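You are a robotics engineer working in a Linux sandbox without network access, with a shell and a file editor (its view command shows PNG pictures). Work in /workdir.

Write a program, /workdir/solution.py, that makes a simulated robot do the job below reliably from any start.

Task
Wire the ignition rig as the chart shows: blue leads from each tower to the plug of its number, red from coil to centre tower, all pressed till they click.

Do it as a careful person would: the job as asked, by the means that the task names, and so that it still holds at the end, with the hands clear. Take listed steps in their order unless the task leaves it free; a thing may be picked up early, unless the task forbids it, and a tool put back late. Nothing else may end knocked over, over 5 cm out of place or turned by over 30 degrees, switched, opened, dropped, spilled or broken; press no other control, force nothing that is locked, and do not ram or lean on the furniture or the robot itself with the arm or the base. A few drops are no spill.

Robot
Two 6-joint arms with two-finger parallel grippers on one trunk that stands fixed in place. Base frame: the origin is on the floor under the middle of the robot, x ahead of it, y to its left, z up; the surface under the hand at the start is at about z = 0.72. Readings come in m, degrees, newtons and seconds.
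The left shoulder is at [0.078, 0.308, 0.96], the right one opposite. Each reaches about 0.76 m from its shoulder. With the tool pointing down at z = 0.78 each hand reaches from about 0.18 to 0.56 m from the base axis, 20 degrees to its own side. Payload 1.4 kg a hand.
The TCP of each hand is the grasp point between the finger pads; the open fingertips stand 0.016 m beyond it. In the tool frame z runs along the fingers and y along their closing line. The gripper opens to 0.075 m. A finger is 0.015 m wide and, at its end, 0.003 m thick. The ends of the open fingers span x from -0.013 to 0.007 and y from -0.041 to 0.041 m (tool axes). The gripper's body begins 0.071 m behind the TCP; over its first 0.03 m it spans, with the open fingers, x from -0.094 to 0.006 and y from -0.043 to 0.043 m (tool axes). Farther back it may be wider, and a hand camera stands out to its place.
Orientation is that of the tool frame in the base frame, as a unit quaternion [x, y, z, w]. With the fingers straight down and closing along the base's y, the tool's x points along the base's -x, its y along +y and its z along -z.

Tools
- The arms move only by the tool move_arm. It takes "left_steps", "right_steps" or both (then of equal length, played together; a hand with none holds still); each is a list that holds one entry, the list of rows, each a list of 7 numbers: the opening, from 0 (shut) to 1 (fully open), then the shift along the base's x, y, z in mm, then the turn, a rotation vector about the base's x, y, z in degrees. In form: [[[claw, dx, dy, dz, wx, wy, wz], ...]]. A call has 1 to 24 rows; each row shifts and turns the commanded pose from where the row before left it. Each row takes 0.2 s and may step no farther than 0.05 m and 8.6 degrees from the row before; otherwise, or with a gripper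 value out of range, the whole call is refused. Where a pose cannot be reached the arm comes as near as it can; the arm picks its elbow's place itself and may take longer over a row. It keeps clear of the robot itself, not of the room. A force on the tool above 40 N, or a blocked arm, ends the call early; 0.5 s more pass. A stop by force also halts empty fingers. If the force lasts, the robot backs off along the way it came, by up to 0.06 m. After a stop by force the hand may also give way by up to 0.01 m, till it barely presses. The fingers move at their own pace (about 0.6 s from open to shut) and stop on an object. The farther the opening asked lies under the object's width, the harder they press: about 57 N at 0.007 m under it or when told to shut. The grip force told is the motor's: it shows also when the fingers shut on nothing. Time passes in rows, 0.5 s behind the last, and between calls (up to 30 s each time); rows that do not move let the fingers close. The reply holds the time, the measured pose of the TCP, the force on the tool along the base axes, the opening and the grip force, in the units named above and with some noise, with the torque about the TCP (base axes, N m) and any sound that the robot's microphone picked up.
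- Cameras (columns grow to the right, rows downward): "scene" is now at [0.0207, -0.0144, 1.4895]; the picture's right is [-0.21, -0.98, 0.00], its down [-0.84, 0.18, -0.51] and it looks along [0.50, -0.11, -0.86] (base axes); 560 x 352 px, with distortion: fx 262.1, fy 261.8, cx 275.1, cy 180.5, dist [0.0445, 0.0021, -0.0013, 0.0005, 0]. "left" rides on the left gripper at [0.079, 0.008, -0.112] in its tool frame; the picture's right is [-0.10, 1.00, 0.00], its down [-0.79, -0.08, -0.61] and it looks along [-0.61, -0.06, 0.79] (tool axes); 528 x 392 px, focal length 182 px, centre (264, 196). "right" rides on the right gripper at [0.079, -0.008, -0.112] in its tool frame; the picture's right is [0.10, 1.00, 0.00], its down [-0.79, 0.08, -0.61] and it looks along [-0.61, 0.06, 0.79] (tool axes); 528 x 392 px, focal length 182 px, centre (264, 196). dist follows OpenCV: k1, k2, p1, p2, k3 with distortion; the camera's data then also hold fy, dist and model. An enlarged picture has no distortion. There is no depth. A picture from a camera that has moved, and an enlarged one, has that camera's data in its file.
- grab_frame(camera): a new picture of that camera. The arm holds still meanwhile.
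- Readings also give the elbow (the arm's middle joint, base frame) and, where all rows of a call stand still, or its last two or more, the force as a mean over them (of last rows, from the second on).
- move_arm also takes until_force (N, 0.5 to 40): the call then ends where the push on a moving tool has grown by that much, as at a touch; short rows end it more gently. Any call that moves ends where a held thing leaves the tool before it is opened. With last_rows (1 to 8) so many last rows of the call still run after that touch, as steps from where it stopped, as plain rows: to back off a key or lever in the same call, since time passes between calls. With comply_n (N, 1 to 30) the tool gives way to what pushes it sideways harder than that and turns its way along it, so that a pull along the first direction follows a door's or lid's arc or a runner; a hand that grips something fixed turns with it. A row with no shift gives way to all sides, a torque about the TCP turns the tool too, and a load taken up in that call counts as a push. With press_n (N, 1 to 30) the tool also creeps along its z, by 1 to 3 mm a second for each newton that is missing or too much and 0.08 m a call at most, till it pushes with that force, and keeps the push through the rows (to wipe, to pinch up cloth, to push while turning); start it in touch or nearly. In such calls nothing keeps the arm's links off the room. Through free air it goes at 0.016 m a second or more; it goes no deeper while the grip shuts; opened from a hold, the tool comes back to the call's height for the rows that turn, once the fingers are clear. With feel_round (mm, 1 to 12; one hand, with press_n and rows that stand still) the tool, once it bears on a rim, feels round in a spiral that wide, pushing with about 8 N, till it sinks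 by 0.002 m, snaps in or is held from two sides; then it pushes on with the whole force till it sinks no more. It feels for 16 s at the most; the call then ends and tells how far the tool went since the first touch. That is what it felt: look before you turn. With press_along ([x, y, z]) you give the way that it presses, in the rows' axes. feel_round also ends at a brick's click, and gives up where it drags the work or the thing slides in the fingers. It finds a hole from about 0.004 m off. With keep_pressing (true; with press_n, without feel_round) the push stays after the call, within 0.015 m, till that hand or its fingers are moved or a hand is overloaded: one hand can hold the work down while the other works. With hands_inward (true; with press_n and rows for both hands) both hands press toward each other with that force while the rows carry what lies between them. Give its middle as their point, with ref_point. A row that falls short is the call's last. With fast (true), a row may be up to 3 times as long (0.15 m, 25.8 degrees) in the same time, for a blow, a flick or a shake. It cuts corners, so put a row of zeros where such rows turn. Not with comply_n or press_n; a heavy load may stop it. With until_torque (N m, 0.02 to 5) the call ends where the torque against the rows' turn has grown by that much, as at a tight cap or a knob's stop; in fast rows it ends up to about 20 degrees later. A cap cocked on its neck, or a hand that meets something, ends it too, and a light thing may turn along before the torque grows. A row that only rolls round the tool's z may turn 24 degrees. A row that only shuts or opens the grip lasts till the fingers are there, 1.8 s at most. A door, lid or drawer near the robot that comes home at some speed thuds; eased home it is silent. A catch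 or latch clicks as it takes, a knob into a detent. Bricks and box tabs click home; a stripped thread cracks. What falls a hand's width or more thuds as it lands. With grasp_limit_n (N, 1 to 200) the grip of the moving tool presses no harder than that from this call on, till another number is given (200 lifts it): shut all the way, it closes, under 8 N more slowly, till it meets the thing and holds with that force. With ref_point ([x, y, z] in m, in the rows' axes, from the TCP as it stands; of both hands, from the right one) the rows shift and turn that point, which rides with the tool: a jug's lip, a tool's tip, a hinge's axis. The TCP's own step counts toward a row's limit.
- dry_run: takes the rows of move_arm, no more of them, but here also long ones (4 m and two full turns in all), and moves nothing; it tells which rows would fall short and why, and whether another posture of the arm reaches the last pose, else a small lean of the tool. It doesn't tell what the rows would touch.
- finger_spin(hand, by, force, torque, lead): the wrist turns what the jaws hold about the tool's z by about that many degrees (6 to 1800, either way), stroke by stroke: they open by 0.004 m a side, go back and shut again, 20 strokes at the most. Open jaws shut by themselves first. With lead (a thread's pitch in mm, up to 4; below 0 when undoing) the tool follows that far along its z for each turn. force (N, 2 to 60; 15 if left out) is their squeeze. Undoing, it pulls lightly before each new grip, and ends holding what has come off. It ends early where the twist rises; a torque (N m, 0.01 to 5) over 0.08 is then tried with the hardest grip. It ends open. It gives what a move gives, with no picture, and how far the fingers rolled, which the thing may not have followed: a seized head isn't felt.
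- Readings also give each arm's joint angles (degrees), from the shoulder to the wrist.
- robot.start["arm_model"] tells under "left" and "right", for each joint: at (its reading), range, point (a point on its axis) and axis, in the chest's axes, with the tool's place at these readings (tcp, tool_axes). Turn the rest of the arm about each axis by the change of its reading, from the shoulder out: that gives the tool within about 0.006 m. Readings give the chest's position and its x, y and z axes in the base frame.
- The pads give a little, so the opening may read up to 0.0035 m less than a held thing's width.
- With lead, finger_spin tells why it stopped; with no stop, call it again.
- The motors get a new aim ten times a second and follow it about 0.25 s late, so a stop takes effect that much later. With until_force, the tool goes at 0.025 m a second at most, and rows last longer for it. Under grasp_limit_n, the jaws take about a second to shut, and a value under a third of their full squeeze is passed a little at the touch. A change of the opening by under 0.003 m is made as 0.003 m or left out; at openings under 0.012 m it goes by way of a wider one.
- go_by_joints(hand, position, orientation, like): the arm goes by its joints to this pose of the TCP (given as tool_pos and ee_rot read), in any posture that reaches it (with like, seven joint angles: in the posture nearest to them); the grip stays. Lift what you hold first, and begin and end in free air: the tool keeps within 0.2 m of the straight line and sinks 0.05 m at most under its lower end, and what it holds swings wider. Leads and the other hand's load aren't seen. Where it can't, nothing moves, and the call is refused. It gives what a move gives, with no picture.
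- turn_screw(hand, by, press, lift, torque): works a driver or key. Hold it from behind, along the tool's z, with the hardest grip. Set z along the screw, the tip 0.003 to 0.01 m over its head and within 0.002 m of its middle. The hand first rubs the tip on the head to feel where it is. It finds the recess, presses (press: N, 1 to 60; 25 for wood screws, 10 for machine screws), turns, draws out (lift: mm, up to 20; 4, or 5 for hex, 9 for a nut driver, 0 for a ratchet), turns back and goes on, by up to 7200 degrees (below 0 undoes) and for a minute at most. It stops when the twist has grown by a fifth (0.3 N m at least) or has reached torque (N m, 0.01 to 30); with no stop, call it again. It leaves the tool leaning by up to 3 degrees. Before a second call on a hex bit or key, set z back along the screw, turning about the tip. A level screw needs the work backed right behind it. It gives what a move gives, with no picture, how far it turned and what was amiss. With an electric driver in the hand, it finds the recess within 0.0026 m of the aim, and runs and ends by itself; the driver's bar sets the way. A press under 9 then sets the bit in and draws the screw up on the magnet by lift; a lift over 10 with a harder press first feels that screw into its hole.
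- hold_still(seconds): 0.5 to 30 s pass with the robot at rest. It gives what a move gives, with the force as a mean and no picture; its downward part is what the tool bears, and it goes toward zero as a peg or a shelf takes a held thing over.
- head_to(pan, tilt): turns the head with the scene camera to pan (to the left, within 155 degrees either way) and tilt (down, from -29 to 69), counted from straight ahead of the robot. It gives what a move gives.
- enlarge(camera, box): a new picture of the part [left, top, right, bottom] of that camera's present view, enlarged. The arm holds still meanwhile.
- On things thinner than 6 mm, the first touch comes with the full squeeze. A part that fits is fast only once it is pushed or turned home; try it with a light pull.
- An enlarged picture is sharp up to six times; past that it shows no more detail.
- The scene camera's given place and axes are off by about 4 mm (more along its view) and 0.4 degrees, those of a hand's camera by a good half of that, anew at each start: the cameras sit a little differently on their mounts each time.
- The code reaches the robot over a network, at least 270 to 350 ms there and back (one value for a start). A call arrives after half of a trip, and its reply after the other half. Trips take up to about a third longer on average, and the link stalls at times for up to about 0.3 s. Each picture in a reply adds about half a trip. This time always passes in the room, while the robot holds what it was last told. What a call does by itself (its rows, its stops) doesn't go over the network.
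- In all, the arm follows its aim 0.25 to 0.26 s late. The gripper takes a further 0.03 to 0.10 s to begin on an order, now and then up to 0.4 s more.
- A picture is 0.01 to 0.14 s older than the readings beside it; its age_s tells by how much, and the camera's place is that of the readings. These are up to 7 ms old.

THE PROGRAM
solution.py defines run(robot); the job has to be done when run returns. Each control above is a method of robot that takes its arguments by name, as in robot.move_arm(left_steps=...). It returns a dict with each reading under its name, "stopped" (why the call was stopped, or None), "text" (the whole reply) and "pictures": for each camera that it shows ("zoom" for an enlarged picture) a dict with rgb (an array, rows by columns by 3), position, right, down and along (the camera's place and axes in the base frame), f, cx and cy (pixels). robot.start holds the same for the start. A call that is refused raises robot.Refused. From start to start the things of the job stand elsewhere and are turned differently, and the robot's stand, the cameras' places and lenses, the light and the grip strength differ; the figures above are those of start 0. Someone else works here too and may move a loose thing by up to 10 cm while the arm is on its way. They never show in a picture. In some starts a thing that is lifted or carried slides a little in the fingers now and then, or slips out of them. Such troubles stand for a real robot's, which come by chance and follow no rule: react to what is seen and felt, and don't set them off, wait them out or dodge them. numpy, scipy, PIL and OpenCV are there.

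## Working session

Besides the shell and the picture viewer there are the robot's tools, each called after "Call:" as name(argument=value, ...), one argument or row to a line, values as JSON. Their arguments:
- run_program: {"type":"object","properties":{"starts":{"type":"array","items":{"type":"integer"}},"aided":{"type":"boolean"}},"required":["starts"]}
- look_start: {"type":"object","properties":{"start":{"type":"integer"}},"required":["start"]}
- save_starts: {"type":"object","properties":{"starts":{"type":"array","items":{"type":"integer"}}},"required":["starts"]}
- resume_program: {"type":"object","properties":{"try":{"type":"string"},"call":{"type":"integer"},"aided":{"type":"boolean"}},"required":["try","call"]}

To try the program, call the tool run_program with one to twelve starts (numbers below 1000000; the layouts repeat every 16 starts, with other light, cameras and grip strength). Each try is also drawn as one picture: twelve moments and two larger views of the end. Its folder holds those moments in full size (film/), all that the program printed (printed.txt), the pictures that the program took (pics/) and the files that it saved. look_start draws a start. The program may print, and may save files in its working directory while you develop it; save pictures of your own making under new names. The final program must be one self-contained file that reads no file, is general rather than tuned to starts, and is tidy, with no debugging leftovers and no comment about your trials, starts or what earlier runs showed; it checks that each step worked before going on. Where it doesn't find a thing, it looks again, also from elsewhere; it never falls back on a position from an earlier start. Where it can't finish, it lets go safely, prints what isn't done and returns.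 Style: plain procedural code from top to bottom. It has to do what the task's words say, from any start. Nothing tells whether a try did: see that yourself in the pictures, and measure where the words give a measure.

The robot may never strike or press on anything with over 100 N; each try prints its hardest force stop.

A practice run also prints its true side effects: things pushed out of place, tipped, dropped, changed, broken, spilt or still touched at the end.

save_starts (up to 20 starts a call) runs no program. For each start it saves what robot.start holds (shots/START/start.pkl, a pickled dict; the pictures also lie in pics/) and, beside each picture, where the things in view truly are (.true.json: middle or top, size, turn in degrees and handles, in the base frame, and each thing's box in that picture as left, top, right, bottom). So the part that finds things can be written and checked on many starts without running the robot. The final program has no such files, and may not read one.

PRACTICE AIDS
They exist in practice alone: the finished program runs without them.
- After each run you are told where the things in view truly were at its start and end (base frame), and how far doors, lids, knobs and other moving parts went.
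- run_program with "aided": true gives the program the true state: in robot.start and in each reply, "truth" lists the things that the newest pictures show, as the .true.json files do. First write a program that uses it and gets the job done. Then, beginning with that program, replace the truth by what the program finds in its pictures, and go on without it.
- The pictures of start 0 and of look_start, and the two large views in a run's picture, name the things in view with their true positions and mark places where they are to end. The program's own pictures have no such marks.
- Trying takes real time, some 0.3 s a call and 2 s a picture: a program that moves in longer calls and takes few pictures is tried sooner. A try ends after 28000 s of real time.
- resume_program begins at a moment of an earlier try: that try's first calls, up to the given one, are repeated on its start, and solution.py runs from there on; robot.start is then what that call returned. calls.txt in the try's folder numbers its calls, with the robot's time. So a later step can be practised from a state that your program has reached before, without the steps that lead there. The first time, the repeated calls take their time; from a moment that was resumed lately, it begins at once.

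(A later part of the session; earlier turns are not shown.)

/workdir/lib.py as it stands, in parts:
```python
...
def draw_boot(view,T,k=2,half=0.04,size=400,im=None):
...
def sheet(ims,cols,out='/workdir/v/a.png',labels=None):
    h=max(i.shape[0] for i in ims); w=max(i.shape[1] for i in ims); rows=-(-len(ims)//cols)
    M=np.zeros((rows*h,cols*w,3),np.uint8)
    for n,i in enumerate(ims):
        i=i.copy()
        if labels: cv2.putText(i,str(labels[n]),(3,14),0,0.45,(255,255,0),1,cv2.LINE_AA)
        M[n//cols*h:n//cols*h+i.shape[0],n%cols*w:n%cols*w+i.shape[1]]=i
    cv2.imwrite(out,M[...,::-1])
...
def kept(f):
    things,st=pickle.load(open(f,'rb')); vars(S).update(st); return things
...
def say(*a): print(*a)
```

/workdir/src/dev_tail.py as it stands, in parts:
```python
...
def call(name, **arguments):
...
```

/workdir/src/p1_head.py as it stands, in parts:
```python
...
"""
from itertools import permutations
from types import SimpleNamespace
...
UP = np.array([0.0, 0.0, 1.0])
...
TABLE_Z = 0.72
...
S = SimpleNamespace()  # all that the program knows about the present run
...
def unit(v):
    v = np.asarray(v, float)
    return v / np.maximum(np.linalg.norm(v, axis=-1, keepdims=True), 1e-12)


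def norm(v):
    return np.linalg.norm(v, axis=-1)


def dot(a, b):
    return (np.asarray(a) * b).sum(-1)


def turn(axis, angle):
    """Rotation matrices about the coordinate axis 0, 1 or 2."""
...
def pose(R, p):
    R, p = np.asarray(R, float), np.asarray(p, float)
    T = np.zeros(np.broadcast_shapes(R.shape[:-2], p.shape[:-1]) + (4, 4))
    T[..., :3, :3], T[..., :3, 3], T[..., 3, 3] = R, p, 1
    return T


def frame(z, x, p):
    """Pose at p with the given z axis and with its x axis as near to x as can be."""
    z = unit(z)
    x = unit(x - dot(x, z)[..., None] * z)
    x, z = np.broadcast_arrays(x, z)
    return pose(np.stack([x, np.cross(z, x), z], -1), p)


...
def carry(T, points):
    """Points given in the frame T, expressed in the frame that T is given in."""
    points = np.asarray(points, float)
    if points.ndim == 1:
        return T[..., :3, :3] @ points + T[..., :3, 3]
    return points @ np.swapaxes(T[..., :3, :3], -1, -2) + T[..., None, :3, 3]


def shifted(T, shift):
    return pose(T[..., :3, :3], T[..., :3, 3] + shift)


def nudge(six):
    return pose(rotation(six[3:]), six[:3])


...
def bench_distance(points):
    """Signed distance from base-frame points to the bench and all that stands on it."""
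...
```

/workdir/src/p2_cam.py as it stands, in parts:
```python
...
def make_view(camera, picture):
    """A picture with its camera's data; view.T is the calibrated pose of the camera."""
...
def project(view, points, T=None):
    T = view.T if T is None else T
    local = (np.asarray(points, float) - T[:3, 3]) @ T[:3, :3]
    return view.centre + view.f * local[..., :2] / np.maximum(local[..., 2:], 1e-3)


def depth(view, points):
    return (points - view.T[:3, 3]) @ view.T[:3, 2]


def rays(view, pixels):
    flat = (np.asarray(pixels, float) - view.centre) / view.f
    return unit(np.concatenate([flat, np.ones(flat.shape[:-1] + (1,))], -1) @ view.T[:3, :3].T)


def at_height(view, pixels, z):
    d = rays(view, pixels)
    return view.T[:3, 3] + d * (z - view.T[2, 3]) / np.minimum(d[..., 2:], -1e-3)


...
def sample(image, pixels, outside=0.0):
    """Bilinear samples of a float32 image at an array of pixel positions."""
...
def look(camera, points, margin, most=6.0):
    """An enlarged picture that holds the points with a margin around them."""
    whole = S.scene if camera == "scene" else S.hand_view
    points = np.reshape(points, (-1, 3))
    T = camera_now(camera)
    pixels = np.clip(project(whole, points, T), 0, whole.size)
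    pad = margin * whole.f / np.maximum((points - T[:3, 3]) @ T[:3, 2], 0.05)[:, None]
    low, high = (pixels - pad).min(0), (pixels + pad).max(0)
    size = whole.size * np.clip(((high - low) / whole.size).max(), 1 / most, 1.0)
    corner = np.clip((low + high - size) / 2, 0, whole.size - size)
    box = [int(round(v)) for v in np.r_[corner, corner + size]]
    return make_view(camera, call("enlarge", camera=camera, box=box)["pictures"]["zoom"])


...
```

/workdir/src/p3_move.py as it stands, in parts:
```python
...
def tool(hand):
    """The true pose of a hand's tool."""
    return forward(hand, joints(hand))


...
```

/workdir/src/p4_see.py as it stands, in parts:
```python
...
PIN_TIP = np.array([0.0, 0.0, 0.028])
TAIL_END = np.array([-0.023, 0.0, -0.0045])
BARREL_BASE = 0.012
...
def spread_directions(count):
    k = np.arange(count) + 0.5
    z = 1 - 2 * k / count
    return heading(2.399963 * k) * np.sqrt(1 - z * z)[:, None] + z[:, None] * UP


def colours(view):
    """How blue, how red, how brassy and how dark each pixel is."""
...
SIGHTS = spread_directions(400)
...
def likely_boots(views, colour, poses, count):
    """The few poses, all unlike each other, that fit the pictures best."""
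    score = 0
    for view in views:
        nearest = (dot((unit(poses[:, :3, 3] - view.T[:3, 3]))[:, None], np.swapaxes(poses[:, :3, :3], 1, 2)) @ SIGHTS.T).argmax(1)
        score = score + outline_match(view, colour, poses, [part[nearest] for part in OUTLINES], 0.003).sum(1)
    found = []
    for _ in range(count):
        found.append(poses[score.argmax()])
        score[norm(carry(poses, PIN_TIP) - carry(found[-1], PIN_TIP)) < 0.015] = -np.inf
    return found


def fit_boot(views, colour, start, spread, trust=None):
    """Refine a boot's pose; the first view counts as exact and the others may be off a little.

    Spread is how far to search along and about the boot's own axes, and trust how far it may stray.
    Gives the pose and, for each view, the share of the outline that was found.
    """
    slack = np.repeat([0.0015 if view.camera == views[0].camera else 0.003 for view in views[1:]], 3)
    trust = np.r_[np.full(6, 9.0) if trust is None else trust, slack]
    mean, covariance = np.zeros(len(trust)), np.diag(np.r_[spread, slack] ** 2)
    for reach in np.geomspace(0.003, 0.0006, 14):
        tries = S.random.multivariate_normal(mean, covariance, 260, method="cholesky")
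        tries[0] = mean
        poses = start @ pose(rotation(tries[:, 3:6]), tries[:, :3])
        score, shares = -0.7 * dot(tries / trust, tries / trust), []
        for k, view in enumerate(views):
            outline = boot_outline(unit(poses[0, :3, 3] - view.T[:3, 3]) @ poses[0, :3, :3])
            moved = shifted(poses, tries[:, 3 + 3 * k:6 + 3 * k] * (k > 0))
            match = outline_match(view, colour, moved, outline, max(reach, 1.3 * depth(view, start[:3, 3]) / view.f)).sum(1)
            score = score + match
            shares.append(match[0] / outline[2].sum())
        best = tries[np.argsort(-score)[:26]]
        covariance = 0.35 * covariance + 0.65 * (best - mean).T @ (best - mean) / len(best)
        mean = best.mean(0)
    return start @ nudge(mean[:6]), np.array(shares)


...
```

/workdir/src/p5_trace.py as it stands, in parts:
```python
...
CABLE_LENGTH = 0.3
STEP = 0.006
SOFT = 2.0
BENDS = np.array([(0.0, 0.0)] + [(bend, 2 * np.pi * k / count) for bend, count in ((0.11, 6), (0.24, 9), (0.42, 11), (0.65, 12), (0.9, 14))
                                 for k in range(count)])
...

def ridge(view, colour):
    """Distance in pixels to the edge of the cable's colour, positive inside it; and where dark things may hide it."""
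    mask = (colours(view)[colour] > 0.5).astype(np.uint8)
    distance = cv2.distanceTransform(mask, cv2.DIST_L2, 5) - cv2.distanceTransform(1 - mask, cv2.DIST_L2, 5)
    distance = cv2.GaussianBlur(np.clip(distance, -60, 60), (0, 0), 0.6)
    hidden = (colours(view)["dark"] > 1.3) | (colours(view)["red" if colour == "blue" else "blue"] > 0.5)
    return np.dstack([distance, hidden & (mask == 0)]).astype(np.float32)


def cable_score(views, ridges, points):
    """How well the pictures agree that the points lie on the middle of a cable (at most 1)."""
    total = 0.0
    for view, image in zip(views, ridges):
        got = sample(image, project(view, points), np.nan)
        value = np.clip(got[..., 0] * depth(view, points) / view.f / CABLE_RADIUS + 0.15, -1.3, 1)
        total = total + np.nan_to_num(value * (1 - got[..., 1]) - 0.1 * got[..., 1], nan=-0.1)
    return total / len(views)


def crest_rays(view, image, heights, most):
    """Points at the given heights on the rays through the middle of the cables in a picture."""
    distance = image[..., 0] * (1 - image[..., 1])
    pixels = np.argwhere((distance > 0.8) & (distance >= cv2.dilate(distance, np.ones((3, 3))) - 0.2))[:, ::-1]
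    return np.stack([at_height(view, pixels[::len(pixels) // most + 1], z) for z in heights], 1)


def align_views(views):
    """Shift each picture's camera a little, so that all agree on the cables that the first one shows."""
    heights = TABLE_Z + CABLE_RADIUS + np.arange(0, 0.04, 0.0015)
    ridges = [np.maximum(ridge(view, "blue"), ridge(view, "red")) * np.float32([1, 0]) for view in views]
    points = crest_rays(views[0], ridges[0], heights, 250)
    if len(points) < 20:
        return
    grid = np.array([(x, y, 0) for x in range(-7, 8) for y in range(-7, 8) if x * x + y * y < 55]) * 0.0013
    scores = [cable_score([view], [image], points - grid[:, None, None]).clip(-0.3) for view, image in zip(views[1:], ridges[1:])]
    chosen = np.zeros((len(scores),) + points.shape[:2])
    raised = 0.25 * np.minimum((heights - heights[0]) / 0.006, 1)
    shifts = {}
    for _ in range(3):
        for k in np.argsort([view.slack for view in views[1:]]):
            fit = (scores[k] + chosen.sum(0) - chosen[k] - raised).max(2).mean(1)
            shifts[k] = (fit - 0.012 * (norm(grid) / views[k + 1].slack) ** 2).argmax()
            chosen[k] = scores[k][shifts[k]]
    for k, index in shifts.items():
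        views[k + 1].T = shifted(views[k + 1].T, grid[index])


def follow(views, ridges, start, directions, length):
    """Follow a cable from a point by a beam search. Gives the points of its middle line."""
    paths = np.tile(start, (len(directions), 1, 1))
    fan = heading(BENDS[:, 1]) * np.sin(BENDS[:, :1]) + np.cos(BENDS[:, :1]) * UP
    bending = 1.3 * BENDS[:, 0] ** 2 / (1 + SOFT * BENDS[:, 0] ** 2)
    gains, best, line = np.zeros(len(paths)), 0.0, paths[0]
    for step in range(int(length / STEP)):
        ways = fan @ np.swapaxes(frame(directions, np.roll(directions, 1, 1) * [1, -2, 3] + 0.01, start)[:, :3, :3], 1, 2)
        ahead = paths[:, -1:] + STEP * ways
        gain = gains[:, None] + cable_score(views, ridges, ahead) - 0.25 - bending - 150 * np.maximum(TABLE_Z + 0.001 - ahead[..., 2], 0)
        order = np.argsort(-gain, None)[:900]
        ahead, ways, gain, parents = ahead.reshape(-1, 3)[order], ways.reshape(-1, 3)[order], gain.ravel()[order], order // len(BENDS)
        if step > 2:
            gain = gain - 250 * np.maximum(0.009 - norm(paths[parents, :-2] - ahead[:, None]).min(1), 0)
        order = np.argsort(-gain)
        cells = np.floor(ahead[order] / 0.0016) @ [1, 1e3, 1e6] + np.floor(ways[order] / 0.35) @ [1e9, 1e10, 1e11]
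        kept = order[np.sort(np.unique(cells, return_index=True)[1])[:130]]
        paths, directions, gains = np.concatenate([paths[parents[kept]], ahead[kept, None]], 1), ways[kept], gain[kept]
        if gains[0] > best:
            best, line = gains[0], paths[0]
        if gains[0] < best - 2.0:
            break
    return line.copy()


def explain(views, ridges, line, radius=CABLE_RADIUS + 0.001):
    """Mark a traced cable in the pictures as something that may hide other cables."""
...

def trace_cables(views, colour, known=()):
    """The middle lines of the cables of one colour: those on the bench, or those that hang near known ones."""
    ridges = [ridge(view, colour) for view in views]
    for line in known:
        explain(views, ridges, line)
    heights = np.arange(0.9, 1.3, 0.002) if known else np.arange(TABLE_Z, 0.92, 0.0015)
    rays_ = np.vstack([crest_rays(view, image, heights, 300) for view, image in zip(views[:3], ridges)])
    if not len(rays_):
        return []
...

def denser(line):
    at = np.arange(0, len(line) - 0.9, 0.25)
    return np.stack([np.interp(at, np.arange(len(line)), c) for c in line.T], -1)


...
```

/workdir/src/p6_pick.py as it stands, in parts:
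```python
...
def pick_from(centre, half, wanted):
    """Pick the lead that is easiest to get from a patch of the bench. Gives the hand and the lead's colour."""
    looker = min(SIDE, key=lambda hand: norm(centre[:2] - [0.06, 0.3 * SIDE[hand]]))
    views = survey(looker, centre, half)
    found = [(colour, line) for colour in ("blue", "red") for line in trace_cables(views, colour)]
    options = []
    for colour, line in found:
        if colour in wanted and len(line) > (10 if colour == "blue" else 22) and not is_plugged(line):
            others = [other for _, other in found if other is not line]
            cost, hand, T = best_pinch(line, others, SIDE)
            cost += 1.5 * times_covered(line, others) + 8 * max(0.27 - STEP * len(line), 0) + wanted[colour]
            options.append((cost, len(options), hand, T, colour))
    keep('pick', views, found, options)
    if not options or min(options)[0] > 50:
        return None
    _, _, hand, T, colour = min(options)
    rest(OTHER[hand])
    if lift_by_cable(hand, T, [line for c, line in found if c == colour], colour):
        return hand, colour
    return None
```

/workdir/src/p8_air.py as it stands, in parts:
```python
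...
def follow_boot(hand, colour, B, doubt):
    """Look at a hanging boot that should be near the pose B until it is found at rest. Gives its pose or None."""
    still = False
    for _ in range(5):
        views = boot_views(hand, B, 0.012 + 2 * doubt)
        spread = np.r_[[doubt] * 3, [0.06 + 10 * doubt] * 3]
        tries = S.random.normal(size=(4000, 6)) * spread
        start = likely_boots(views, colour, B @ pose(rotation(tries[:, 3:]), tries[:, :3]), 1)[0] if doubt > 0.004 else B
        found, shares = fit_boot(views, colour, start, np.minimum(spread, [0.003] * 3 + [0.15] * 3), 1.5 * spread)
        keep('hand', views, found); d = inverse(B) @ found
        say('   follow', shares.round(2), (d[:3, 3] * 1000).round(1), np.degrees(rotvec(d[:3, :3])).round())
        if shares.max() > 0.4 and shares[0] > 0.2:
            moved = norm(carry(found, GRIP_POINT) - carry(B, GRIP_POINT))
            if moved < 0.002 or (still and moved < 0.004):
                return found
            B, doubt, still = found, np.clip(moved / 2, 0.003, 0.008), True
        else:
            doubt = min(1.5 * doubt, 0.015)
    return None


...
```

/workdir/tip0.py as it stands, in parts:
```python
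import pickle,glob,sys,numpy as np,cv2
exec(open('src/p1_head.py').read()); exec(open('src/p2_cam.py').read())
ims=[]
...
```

```bash
cd /workdir && python3 - <<'EOF'
import re
p=open('src/p2_cam.py').read()
p=p.replace('''    return make_view(camera, call("enlarge", camera=camera, box=box)["pictures"]["zoom"])
''','''    view = make_view(camera, call("enlarge", camera=camera, box=box)["pictures"]["zoom"])
    view.scale = view.f / max(depth(view, points).mean(), 0.05)  # pixels to the metre
    return view
''')
open('src/p2_cam.py','w').write(p)

p=open('src/p4_see.py').read()
p=p.replace('''    Gives the pose and, for each view, the share of the outline that was found.''','''    Gives the pose and, for each view, the share of the outline that was found and how far off the view is.''')
p=p.replace('''    return start @ nudge(mean[:6]), np.array(shares)
''','''    return start @ nudge(mean[:6]), np.array(shares), np.r_[0, 0, 0, mean[6:]].reshape(-1, 3)


def brass_rays(view):
    """Lines of sight to the brassy spots of a picture that have the size of a pin."""
    _, _, stats, centres = cv2.connectedComponentsWithStats((colours(view)["brass"] > 0.4).astype(np.uint8))
    area = stats[1:, cv2.CC_STAT_AREA] / view.scale ** 2
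    order = np.argsort(-area)
    return rays(view, centres[1:][order[(area[order] > 6e-6) & (area[order] < 3e-4)][:25]])


def find_pins(views, region):
    """Places in a region where the pictures agree on a brassy spot, the likeliest first."""
    eyes, sights = [view.T[:3, 3] for view in views], [brass_rays(view) for view in views]
    places = []
    for i, j in combinations(range(len(views)), 2):
        for a, b in product(sights[i], sights[j]):
            s, t = np.linalg.lstsq(np.c_[a, -b], eyes[j] - eyes[i], rcond=None)[0]
            if abs(a @ b) < 0.96 and norm(eyes[i] + s * a - eyes[j] - t * b) < 0.009:
                places.append((eyes[i] + s * a + eyes[j] + t * b) / 2)
    places = np.reshape(places, (-1, 3))
    places, pins = places[region(places)], []
    while len(places):
        near = norm(places[:, None] - places) < 0.012
        group = near[near.sum(1).argmax()]
        pins.append(places[group].mean(0))
        places = places[~group]
    return pins


def find_boots(views, colour, region):
    """The poses of the boots in a region. The pictures are shifted to agree on them."""
    turns = (frame(spread_directions(130), np.array([0.3, 0.5, 0.8]), np.zeros(3))[:, None, :3, :3]
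             @ turn(2, np.radians(np.arange(0, 360, 20)))).reshape(-1, 3, 3)
    boots = []
    for pin in find_pins(views, region)[:9]:
        if any(norm(carry(B, PIN_MIDDLE) - pin) < 0.012 for B in boots):
            continue
        starts = likely_boots(views, colour, pose(turns, pin - turns @ PIN_MIDDLE), 3)
        B, shares, shifts = max((fit_boot(views, colour, start, np.r_[[0.003] * 3, [0.2] * 3]) for start in starts),
                                key=lambda fit: fit[1].sum())
        say('   boot', shares.round(2))
        if np.sort(shares)[-3:].mean() > 0.5 and all(norm(B[:3, 3] - other[:3, 3]) > 0.012 for other in boots):
            boots.append(B)
            for view, share, shift in zip(views, shares, shifts):
                view.T = shifted(view.T, -shift * (share > 0.4) / len(boots))
    return boots
''')
p=p.replace('''        score[norm(carry(poses, PIN_TIP) - carry(found[-1], PIN_TIP)) < 0.015] = -np.inf
''','''        score[norm(carry(poses, TAIL_END) - carry(found[-1], TAIL_END)) < 0.018] = -np.inf
''')
p=p.replace('''TAIL_END = np''','''PIN_MIDDLE = np.array([0.0, 0.0, 0.02])
TAIL_END = np''')
open('src/p4_see.py','w').write(p)
p=open('src/p1_head.py').read()
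p=p.replace("from itertools import permutations","from itertools import combinations, permutations, product")
open('src/p1_head.py','w').write(p)
p=open('src/p8_air.py').read()
p=p.replace("found, shares = fit_boot","found, shares, _ = fit_boot")
open('src/p8_air.py','w').write(p)

p=open('src/p5_trace.py').read()
a=p.index('def ridge'); b=p.index('def cable_score')
p=p[:a]+'''def ridge(view, colour):
    """Distance in pixels to the edge of the cable's colour, positive inside it; and where things may hide it."""
    mask = (colours(view)[colour] > 0.5).astype(np.uint8)
    within = cv2.distanceTransform(mask, cv2.DIST_L2, 5)
    distance = cv2.GaussianBlur(np.clip(within - cv2.distanceTransform(1 - mask, cv2.DIST_L2, 5), -60, 60), (0, 0), 0.6)
    widest = view.scale * (0.011 if colour == "blue" else 0.007)
    blob = cv2.distanceTransform((within < widest).astype(np.uint8), cv2.DIST_L2, 5) < widest + 2
    hidden = (colours(view)["dark"] > 1.3) | (colours(view)["red" if colour == "blue" else "blue"] > 0.5)
    return np.dstack([distance, blob | (hidden & (mask == 0))]).astype(np.float32)


'''+p[b:]
a=p.index('def crest_rays'); b=p.index('def align_views')
p=p[:a]+'''def crest_pixels(image, most):
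    """Pixels on the middle of the cables in a picture."""
    distance = image[..., 0] * (1 - image[..., 1])
    pixels = np.argwhere((distance > 0.8) & (distance >= cv2.dilate(distance, np.ones((3, 3))) - 0.2))[:, ::-1]
    return pixels[::len(pixels) // most + 1]


'''+p[b:]
p=p.replace('''    points = crest_rays(views[0], ridges[0], heights, 250)
''','''    points = np.stack([at_height(views[0], crest_pixels(ridges[0], 250), z) for z in heights], 1)
''')
p=p.replace('SOFT = 2.0\n','')
p=p.replace('''def follow(views, ridges, start, directions, length):''','''def follow(views, ridges, start, directions):''')
p=p.replace('''    bending = 1.3 * BENDS[:, 0] ** 2 / (1 + SOFT * BENDS[:, 0] ** 2)
''','''    aloft = bench_distance(start[None])[0] > 0.04  # there no other cables mislead, so sharp hooks are believed
    bending = 1.3 * BENDS[:, 0] ** 2 / (1 + 2.0 * aloft * BENDS[:, 0] ** 2)
''')
p=p.replace("for step in range(int(length / STEP)):","for step in range(int(CABLE_LENGTH / STEP) + 1):")
a=p.index('def trace_cables'); b=p.index('def denser')
p=p[:a]+'''def trace_cables(views, colour, region):
    """The middle lines of the cables of one colour in a region."""
    ridges = [ridge(view, colour) for view in views]
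    points = np.vstack([view.T[:3, 3] + rays(view, crest_pixels(image, 300))[:, None] * np.arange(0.12, 1.1, 0.002)[:, None]
                        for view, image in zip(views[:3], ridges)])
    if not len(points):
        return []
    possible = region(points)
    score = np.full(possible.shape, -1.0)
    score[possible] = cable_score(views, ridges, points[possible])
    seeds = points[np.arange(len(points)), score.argmax(1)][score.max(1) > 0.4]
    seeds = seeds[bench_distance(seeds) > np.where(seeds[:, 2] > 0.75, 0.001, -0.003)]
    lines = []
    for _ in range(30):
        score = cable_score(views, ridges, seeds)
        if not len(seeds) or score.max() < 0.4:
            break
        support = np.exp(-(norm(seeds[:, None] - seeds) / 0.03) ** 2) @ (score > 0.4)
        seed = seeds[(score * np.minimum(support, 12)).argmax()]
        line = follow(views, ridges, seed, spread_directions(30))
        for _ in range(2):
            if len(line) > 4:
                line = follow(views, ridges, line[-1], unit(line[-3:-2] - line[-1]))
        seeds = seeds[norm(seeds - seed) > 0.008]
        if len(line) >= 6 and np.median(bench_distance(line)) > -0.002:
            line[1:-1] = (line[:-2] + 2 * line[1:-1] + line[2:]) / 4
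            lines.append(line)
            explain(views, ridges, line)
    return lines


def on_bench(points):
    return (points[..., 2] > TABLE_Z) & (points[..., 2] < 0.95)


'''+p[b:]
open('src/p5_trace.py','w').write(p)
p=open('src/p6_pick.py').read()
p=p.replace("trace_cables(views, colour)]","trace_cables(views, colour, on_bench)]")
open('src/p6_pick.py','w').write(p)
EOF
cat > t23.py <<'EOF'
from lib import *
import lib
lib.say=lambda *a:None
ims=[];lab=[]
def region_of(h):
    top=tool(h)[:3,3]
    return lambda p:(norm(p[...,:2]-top[:2])<0.22)&(p[...,2]<top[2]+0.12)&(p[...,2]>0.88)
for r in sys.argv[1:]:
  for d in sorted(glob.glob(f'runs/{r}*')):
    o=[]
    for f in sorted(glob.glob(d+'/keep*air.pkl')):
        V,h,c=kept(f)[:3]
        for v in V: v.scale=v.f/depth(v,tool(h)[:3,3]-0.1*UP)
        t=time.time(); reg=region_of(h)
        np_=len(find_pins(V,reg))
        B=find_boots(V,c,reg); t1=time.time()
        L=trace_cables(V,c,reg)
        nh=0
        if h in S.held: nh=sum(norm(b[:3,3]-(tool(h)@S.held[h])[:3,3])<0.02 for b in B)
        o.append(f[-12:-8].lstrip('0')+':%s p%d b%d+%d '%('H' if h in S.held else 'c',np_,len(B)-nh,nh)+'/'.join('%d'%(6*len(p)-6) for p in L)+' %.0f+%.0fs'%(t1-t,time.time()-t1))
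    print(d[5:],' | '.join(o),flush=True)
EOF
python3 t23.py 018_ 019_
```

```text
018_start0 79:c p54 b1+0 252 5+0s
018_start1 78:c p10 b1+0 180/90 5+0s
018_start2 79:c p46 b2+0 66/204 5+0s
018_start3 80:c p40 b1+0 294 5+0s
018_start4 79:c p53 b1+0 294 5+0s
018_start5 82:c p16 b3+0 288/162/126 5+1s
018_start6 90:c p23 b2+0 300 6+0s
018_start7 91:c p28 b2+0 66/114 7+0s
019_start0 81:c p79 b2+0 288 6+1s | 89:c p47 b2+0 288 6+1s | 97:c p63 b2+0 306 6+0s | 106:c p55 b1+0 300 5+0s | 115:c p64 b1+0 306 5+0s | 123:c p43 b2+0 306 5+0s | 132:c p73 b1+0 300 5+0s
019_start1 77:c p20 b2+0 294 5+0s | 109:H p41 b1+1 294/90 5+1s | 118:H p32 b1+0 294 5+1s | 126:H p30 b1+1 306/138/162 5+1s | 134:H p28 b1+1 294/114 5+1s | 143:H p29 b1+0 180 5+0s | 145:H p0 b0+0 306/306/306/306/306/306/306/306/306/306/306 0+4s | 154:H p20 b0+0 108/162 6+1s
019_start2 78:c p27 b4+0 282/294/120 6+1s
019_start3 80:c p18 b2+0 288 5+0s | 88:c p31 b2+0 168/102/198 5+1s | 96:c p26 b2+0 294 5+0s | 121:c p7 b2+0 168 4+0s | 129:c p37 b2+0 288 5+0s | 137:c p10 b2+0 162/102 5+0s | 165:H p23 b1+0 276/54 5+1s
019_start4 76:c p51 b2+0 300/72 5+1s | 102:H p21 b1+1 246 6+0s | 110:H p34 b1+1 306 6+0s | 118:H p27 b1+1 198/42 5+0s | 126:H p27 b1+1 138/306 5+1s | 134:H p24 b1+1 306/36 5+1s | 142:H p33 b1+1 294/90 5+1s | 150:H p32 b1+0 222/306/228/84 5+1s
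019_start7 82:c p28 b2+0 144/114 5+0s | 110:H p24 b0+1 168/60 5+1s | 119:H p15 b0+0 156 5+0s | 127:H p24 b0+0 186 6+0s | 135:H p14 b0+0 174 5+0s | 143:H p26 b0+1 294 5+0s | 152:H p9 b0+1 168 5+0s | 160:H p38 b0+0 174/60/282 5+1s
```

```bash
cd /workdir && cat > t24.py <<'EOF'
from lib import *
ims=[];lab=[]
for a in sys.argv[1:]:
    r,s,n=a.split(':')
    V,h,c=kept(glob.glob(f'runs/{r}_start{s}/keep_{int(n):04d}_air.pkl')[0])[:3]
    for v in (V+V)[:4]:
        im=v.rgb.copy(); m=colours(v)['brass']>0.4
        e=cv2.dilate(m.astype(np.uint8),np.ones((3,3)))>m
        im[e]=(255,0,255)
        ims.append(cv2.resize(im,(480,340))); lab.append(a+v.camera)
sheet(ims,4,labels=lab)
EOF
python3 t24.py 018:0:79 018:4:79 019:7:119
```

```text
(no output)
```

View /workdir/v/a.png

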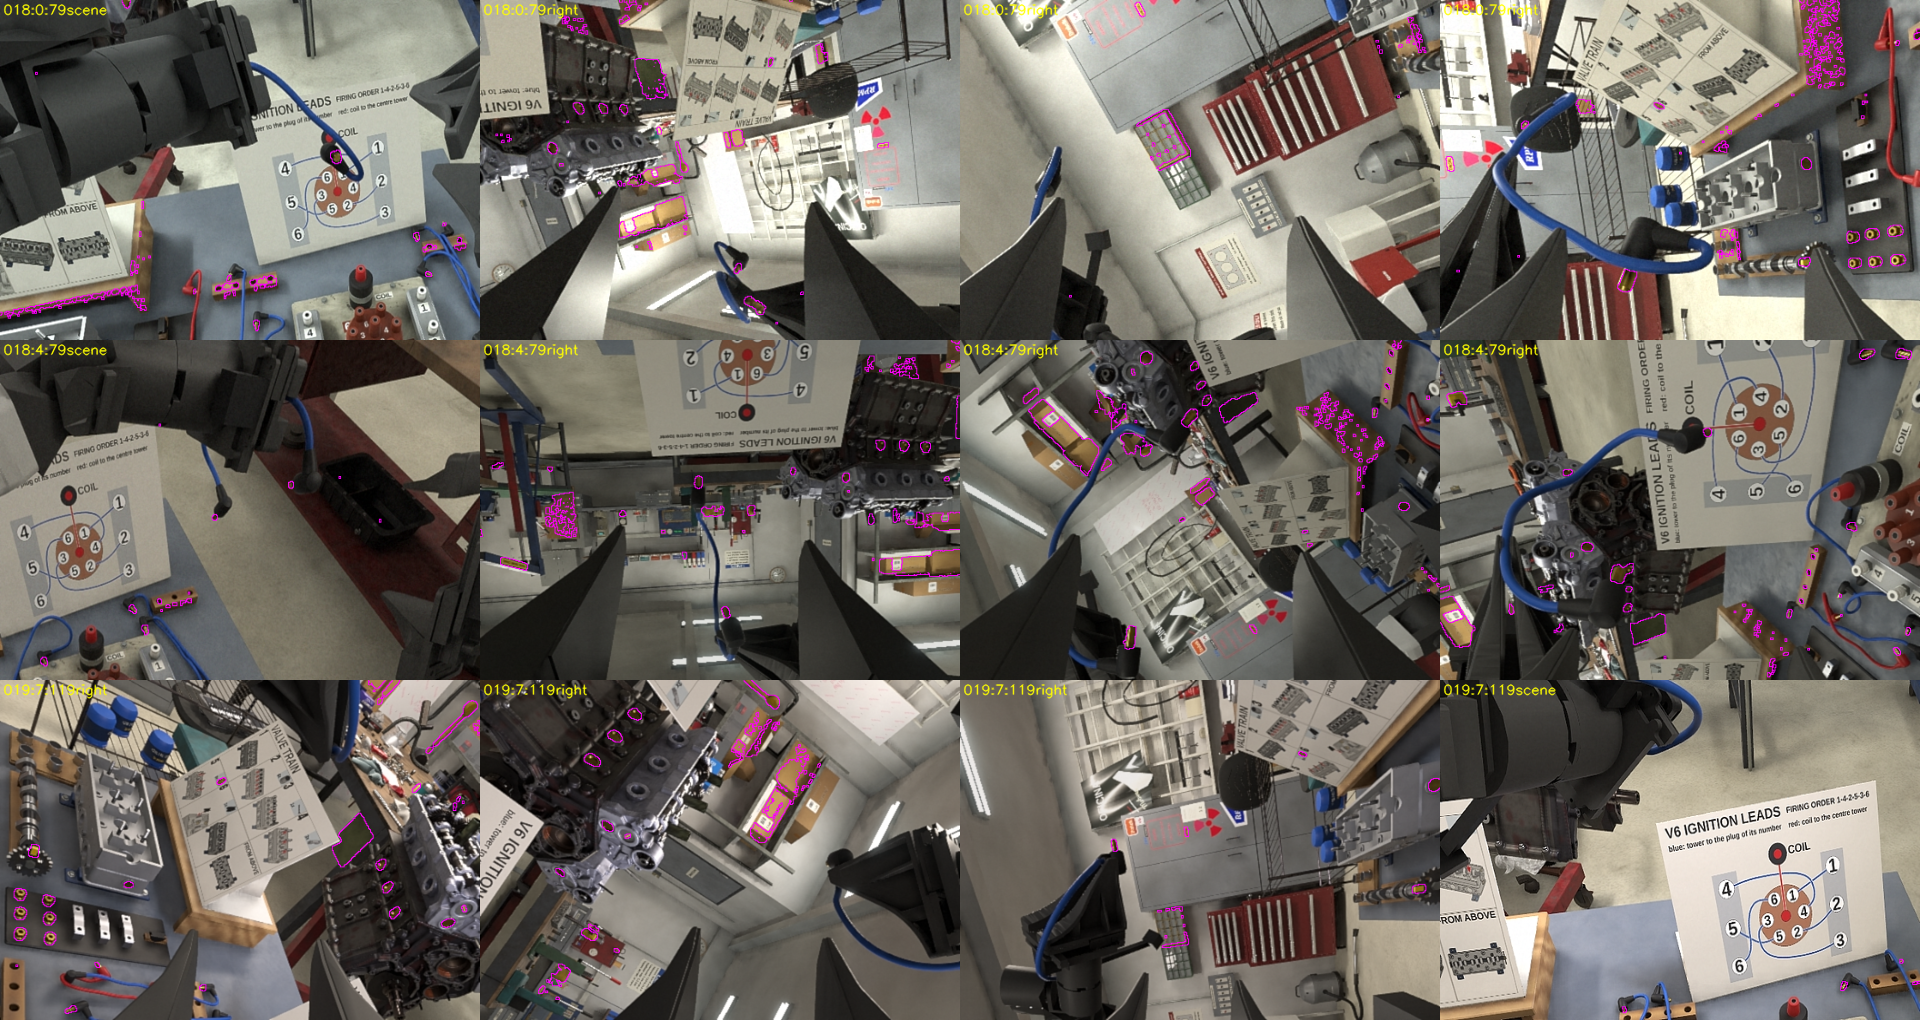

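```bash
cd /workdir && python3 - <<'EOF'
p=open('src/p4_see.py').read()
p=p.replace("& (area[order] < 3e-4)][:25]])","& (area[order] < 3e-4)][:60]])")
p=p.replace('''        for a, b in product(sights[i], sights[j]):
            s, t = np.linalg.lstsq(np.c_[a, -b], eyes[j] - eyes[i], rcond=None)[0]
            if abs(a @ b) < 0.96 and norm(eyes[i] + s * a - eyes[j] - t * b) < 0.009:
                places.append((eyes[i] + s * a + eyes[j] + t * b) / 2)
    places = np.reshape(places, (-1, 3))
''','''        a, b, span = sights[i][:, None], sights[j], eyes[j] - eyes[i]
        c = dot(a, b)
        on_a = eyes[i] + a * ((dot(a, span) - c * dot(b, span)) / (1.000001 - c * c))[..., None]
        on_b = eyes[j] + b * dot(on_a - eyes[j], b)[..., None]
        places.append(((on_a + on_b) / 2)[(np.abs(c) < 0.96) & (norm(on_a - on_b) < 0.009)])
    places = np.vstack(places)
''')
open('src/p4_see.py','w').write(p)
p=open('src/p1_head.py').read()
p=p.replace("combinations, permutations, product","combinations, permutations")
open('src/p1_head.py','w').write(p)
EOF
python3 - <<'EOF'
p=open('/workdir/t23.py').read()
p=p.replace('''        np_=len(find_pins(V,reg))
        B=find_boots(V,c,reg); t1''','''        L0=trace_cables(V,c,reg)
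        ends=np.vstack([l[e] for l in L0 for e in (0,-1)]+[np.zeros(3)]); P=np.vstack(L0+[np.zeros(3)])
        near=lambda p:cKDTree(P).query(p)[0]<0.045
        np_=len(find_pins(V,near))
        B=find_boots(V,c,near); t1''')
p=p.replace("+' %.0f+%.0fs'%(t1-t,time.time()-t1)","")
p=p.replace("'/'.join('%d'%(6*len(p)-6) for p in L)","'/'.join('%d'%(6*len(p)-6) for p in L0)+'>'+'/'.join('%d'%(6*len(p)-6) for p in L)")
open('/workdir/t23.py','w').write(p)
EOF
python3 t23.py 018_ 019_
```

```text
018_start0 79:c p2 b1+0 252>252
018_start1 78:c p3 b1+0 48/72/132>180/90
018_start2 79:c p6 b2+0 72/102/132>300
018_start3 80:c p2 b1+0 270>294
018_start4 79:c p2 b1+0 306>288
018_start5 82:c p9 b4+0 282/168/42>162/294/138
018_start6 90:c p4 b2+0 306>306
018_start7 91:c p2 b1+0 114>66/120
019_start0 81:c p10 b2+0 276>288 | 89:c p11 b2+0 306>306 | 97:c p22 b2+0 288>306 | 106:c p8 b2+0 306>306 | 115:c p10 b2+0 306>294 | 123:c p4 b2+0 252>306 | 132:c p3 b2+0 288>306Traceback (most recent call last):
  File "/workdir/t23.py", line 18, in <module>
    np_=len(find_pins(V,near))
            ~~~~~~~~~^^^^^^^^
  File "/workdir/src/p4_see.py", line 144, in find_pins
    places = np.vstack(places)
    return _nx.concatenate(arrs, 0, dtype=dtype, casting=casting)
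           ~~~~~~~~~~~~~~~^^^^^^^^^^^^^^^^^^^^^^^^^^^^^^^^^^^^^^^
ValueError: need at least one array to concatenate
```

```bash
cd /workdir && sed -i 's/    places = \[\]\n    for i, j in comb/X/' src/p4_see.py && python3 - <<'EOF'
p=open('/workdir/src/p4_see.py').read()
p=p.replace("    places = []\n    for i, j in comb","    places = [np.zeros((0, 3))]\n    for i, j in comb")
open('/workdir/src/p4_see.py','w').write(p)
EOF
python3 t23.py 019_start[1-7]
```

```text
019_start1 77:c p6 b2+0 288>294 | 109:H p5 b1+1 288/126>300/84 | 118:H p3 b1+1 306>294 | 126:H p5 b1+1 306/156/306>306/144/162 | 134:H p6 b1+1 306/84/36>300/114 | 143:H p1 b1+0 42/42/42>186 | 145:H p0 b0+0 306/306/306/306/306/306/306/306/306/306/306>306/306/306/306/306/306/306/306/306/306/306 | 154:H p3 b1+1 108/162>204/162
019_start2 78:c p9 b5+0 282/294/162>282/294/162
019_start3 80:c p2 b2+0 294>294 | 88:c p9 b2+0 168/108/192/36>162/84/198 | 96:c p3 b2+0 300>288 | 121:c p3 b1+0 126>168 | 129:c p2 b2+0 294>294 | 137:c p2 b2+0 156/108>168/102 | 165:H p2 b1+0 270/54>276/54
019_start4 76:c p3 b2+0 306/54>294/72 | 102:H p2 b0+1 162/132>240 | 110:H p2 b1+1 174/96/30/48>306 | 118:H p4 b1+1 204/48>198/42 | 126:H p3 b0+1 150/180>306/48/126 | 134:H p2 b1+0 306>306/30 | 142:H p7 b1+1 300/78>300/90 | 150:H p3 b1+0 174/198/36/114>216/54/30/306
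019_start7 82:c p2 b2+0 156/78/72>264 | 110:H p2 b0+1 186>180/60 | 119:H p0 b0+0 156>156 | 127:H p0 b0+0 186>186 | 135:H p1 b0+1 174>180 | 143:H p1 b0+1 300>306 | 152:H p2 b0+1 204>210 | 160:H p2 b0+1 174/60/282>168/66/282
```

```bash
cd /workdir && python3 - <<'EOF'
p=open('/workdir/src/p4_see.py').read()
a=p.index('def brass_rays'); b=p.index('def find_boots')
p=p[:a]+'''def brass_rays(view):
    """Lines of sight to the brassy spots of a picture that have the size of a pin."""
    _, _, stats, centres = cv2.connectedComponentsWithStats((colours(view)["brass"] > 0.4).astype(np.uint8))
    area = stats[1:, cv2.CC_STAT_AREA] / view.scale ** 2
    order = np.argsort(-area)
    return rays(view, centres[1:][order[(area[order] > 5e-6) & (area[order] < 3e-4)][:80]])


def colour_near(views, places, kind, reach):
    """The share of the pictures that show a colour near each place; a place outside a picture counts half."""
    total = 0.0
    for view in views:
        apart = cv2.distanceTransform((colours(view)[kind] < 0.5).astype(np.uint8), cv2.DIST_L2, 3)
        got = sample(apart, project(view, places), np.nan) * depth(view, places) / view.f
        total = total + np.nan_to_num(np.exp(-(got / reach) ** 4), nan=0.5)
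    return total / len(views)


def find_pins(views, colour, region):
    """Places in a region where the pictures agree on a brassy spot near a lead, the likeliest first."""
    eyes, sights = [view.T[:3, 3] for view in views], [brass_rays(view) for view in views]
    places = [np.zeros((0, 3))]
    for i, j in combinations(range(len(views)), 2):
        a, b, span = sights[i][:, None], sights[j], eyes[j] - eyes[i]
        c = dot(a, b)
        on_a = eyes[i] + a * ((dot(a, span) - c * dot(b, span)) / (1.000001 - c * c))[..., None]
        on_b = eyes[j] + b * dot(on_a - eyes[j], b)[..., None]
        places.append(((on_a + on_b) / 2)[(np.abs(c) < 0.96) & (norm(on_a - on_b) < 0.009)])
    places = np.vstack(places)
    places, pins = places[region(places)], []
    score = (colour_near(views, places, "brass", 0.009) + colour_near(views, places, colour, 0.055)
             + colour_near(views, places, "dark" if colour == "blue" else "red", 0.018))
    while len(places) and score.max() > 1.8:
        group = norm(places - places[score.argmax()]) < 0.012
        pins.append(places[group].mean(0))
        places, score = places[~group], score[~group]
    return pins


'''+p[b:]
p=p.replace("find_pins(views, region)[:9]","find_pins(views, colour, region)[:8]")
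open('/workdir/src/p4_see.py','w').write(p)
EOF
cat > t23.py <<'EOF'
from lib import *
import lib
log=[]
lib.say=lambda *a:log.append(a)
def region_of(h):
    top=tool(h)[:3,3]
    return lambda p:(norm(p[...,:2]-top[:2])<0.22)&(p[...,2]<top[2]+0.12)&(p[...,2]>0.88)
for r in sys.argv[1:]:
  for d in sorted(glob.glob(f'runs/{r}*')):
    o=[]
    for f in sorted(glob.glob(d+'/keep*air.pkl')):
        V,h,c=kept(f)[:3]
        if len(V)<4: continue
        for v in V: v.scale=v.f/depth(v,tool(h)[:3,3]-0.1*UP)
        reg=region_of(h); log.clear()
        B=find_boots(V,c,reg)
        nh=0
        if h in S.held: nh=sum(norm(b[:3,3]-(tool(h)@S.held[h])[:3,3])<0.02 for b in B)
        o.append(f[-12:-8].lstrip('0')+':%s b%d+%d '%('H' if h in S.held else 'c',len(B)-nh,nh)+','.join('%d'%(10*np.sort(l[1])[-3:].mean()) for l in log))
    print(d[5:],' | '.join(o),flush=True)
EOF
python3 t23.py 018_ 019_
```

```text
018_start0 79:c b1+0 5,3,1,1,1,1,0,1
018_start1 78:c b1+0 7,3,2,2,1,1,1,2
018_start2 79:c b2+0 8,7,3,3,3,3
018_start3 80:c b1+0 7,0,1,1,0,1,1,1
018_start4 79:c b1+0 4,7,4,3,2,1,1,1
018_start5 82:c b3+0 6,6,1,7,1,3,3,1
018_start6 90:c b2+0 7,8,0,1,2,0,2,3
018_start7 91:c b2+0 6,1,0,7,0,0,1,1
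019_start0 81:c b2+0 5,6,1,0,0,2,1 | 89:c b2+0 5,5,1,0,1,1,3,2 | 97:c b2+0 5,5,1,1,1,1,0,1 | 106:c b2+0 7,1,3,1,1,2,5 | 115:c b2+0 5,5,1,1,1,1,1,0 | 123:c b2+0 6,6,1,1,0,1,0,2 | 132:c b2+0 6,6,6,0,1,0,3,1
019_start1 77:c b2+0 7,7,7,2,1,2,0,1 | 109:H b1+1 6,7,3,2,1,2,0,0 | 118:H b1+1 7,0,0,1,2,5,1,1 | 126:H b1+1 7,5,0,2,0,2,2 | 134:H b1+0 8,2,2,2,5,2,2,1 | 143:H b1+0 6,5,4,4,5,2,5,3 | 154:H b1+1 5,1,6,1,5,1,2,0
019_start2 78:c b5+0 6,8,7,6,6,6,1,1
019_start3 80:c b2+0 7,5,1,2,1,0,0,0 | 88:c b2+0 7,6,6,2,0,3,0,0 | 96:c b2+0 1,7,1,7,0,0,1 | 121:c b3+0 7,5,1,0,5,0,1 | 129:c b2+0 8,0,0,0,1,5,1,1 | 137:c b2+0 7,7,5,1,0,0,0,0 | 165:H b1+0 7,4,4,2,2,2,2,0
019_start4 76:c b2+0 8,7,7,3,2,1,0,4 | 102:H b1+1 7,7,6,1,7,1,1 | 110:H b1+1 8,6,2,2,1,1,1,1 | 118:H b1+1 7,7,6,1,1,2,2,1 | 126:H b1+1 7,5,5,1,1,2,1 | 134:H b1+1 7,6,0,0,1,4,0,1 | 142:H b1+1 6,8,8,1,1,3,4,1 | 150:H b1+0 6,6,3,2,2,0,1,1
019_start7 82:c b2+0 5,1,5,0,0,0,0,1 | 110:H b0+1 6,0,1,2,1,2,0 | 119:H b0+0 1,1,1,1,1,1,1,1 | 127:H b0+0 3,1,1,3,1,1,0,1 | 135:H b0+1 5,1,1,0,1,0,1,2 | 143:H b0+1 5,1,2,0,0,1,1,0 | 152:H b0+1 5,1,0,1,1,0 | 160:H b0+1 1,5,1,1,1,0,1
```

```bash
cd /workdir && cat > t23.py <<'EOF'
from lib import *
import lib
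log=[]
lib.say=lambda *a:log.append(a)
def region_of(h):
    top=tool(h)[:3,3]
    return lambda p:(norm(p[...,:2]-top[:2])<0.22)&(p[...,2]<top[2]+0.12)&(p[...,2]>0.88)
for r in sys.argv[1:]:
  for d in sorted(glob.glob(f'runs/{r}*')):
    o=[]
    for f in sorted(glob.glob(d+'/keep*air.pkl')):
        V,h,c=kept(f)[:3]
        if len(V)<4: continue
        for v in V: v.scale=v.f/depth(v,tool(h)[:3,3]-0.1*UP)
        reg=region_of(h); log.clear()
        B=find_boots(V,c,reg)
        R=[ridge(v,c) for v in V]
        s=[]
        for b in B:
            l=follow(V,R,carry(b,TAIL_END),SIGHTS[SIGHTS@-b[:3,0]>0.85])
            held=h in S.held and norm(b[:3,3]-(tool(h)@S.held[h])[:3,3])<0.02
            s.append('%s%d'%('h' if held else '',6*len(l)-6))
        o.append(f[-12:-8].lstrip('0')+':%s '%('H' if h in S.held else 'c')+'/'.join(s))
    print(d[5:],' | '.join(o),flush=True)
EOF
sed -i 's/if np.sort(shares)\[-3:\].mean() > 0.5 and all/if np.sort(shares)[-3:].mean() > 0.44 and all/' src/p4_see.py; python3 t23.py 018_ 019_
```

```text
018_start0 79:c 264
018_start1 78:c 180
018_start2 79:c 300/78
018_start3 80:c 294
018_start4 79:c 60/300
018_start5 82:c 288/300/168
018_start6 90:c 306/300
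018_start7 91:c 66/120
019_start0 81:c 288/288 | 89:c 288/294 | 97:c 306/294 | 106:c 294/300 | 115:c 300/288 | 123:c 294/300 | 132:c 282/300
019_start1 77:c 294/294 | 109:H h0/300 | 118:H 288/h300 | 126:H 0/h0 | 134:H 294/h288 | 143:H 276/h0 | 154:H h0/294
019_start2 78:c 294/294/282/0/288
019_start3 80:c 294/294 | 88:c 168/294 | 96:c 294/294 | 121:c 168/0/6 | 129:c 288/294 | 137:c 294/162 | 165:H 276/h0
019_start4 76:c 288/300 | 102:H 252/h0 | 110:H 294/h0 | 118:H 204/h0 | 126:H 306/h294 | 134:H 306/h0 | 142:H h138/300 | 150:H 222
019_start7 82:c 6/264 | 110:H h246 | 119:H  | 127:H  | 135:H h300 | 143:H h306 | 152:H h0 | 160:H h168
```

```bash
cd /workdir && cat > t25.py <<'EOF'
from lib import *
import lib
lib.say=lambda *a:None
def region_of(h):
    top=tool(h)[:3,3]
    return lambda p:(norm(p[...,:2]-top[:2])<0.22)&(p[...,2]<top[2]+0.12)&(p[...,2]>0.88)
ims=[];lab=[]
for a in sys.argv[1:]:
    r,s,n=a.split(':')
    V,h,c=kept(glob.glob(f'runs/{r}_start{s}/keep_{int(n):04d}_air.pkl')[0])[:3]
    for v in V: v.scale=v.f/depth(v,tool(h)[:3,3]-0.1*UP)
    B=find_boots(V,c,region_of(h)); R=[ridge(v,c) for v in V]
    for b in B:
        l=follow(V,R,carry(b,TAIL_END),SIGHTS[SIGHTS@-b[:3,0]>0.85])
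        if len(l)<5:
            for v in V: ims.append(draw_boot(v,b,size=220,half=0.05)); lab.append(a)
sheet(ims,8,labels=lab)
EOF
python3 t25.py 019:1:126 019:3:121 019:7:82 019:2:78 019:1:109
```

```text
(no output)
```

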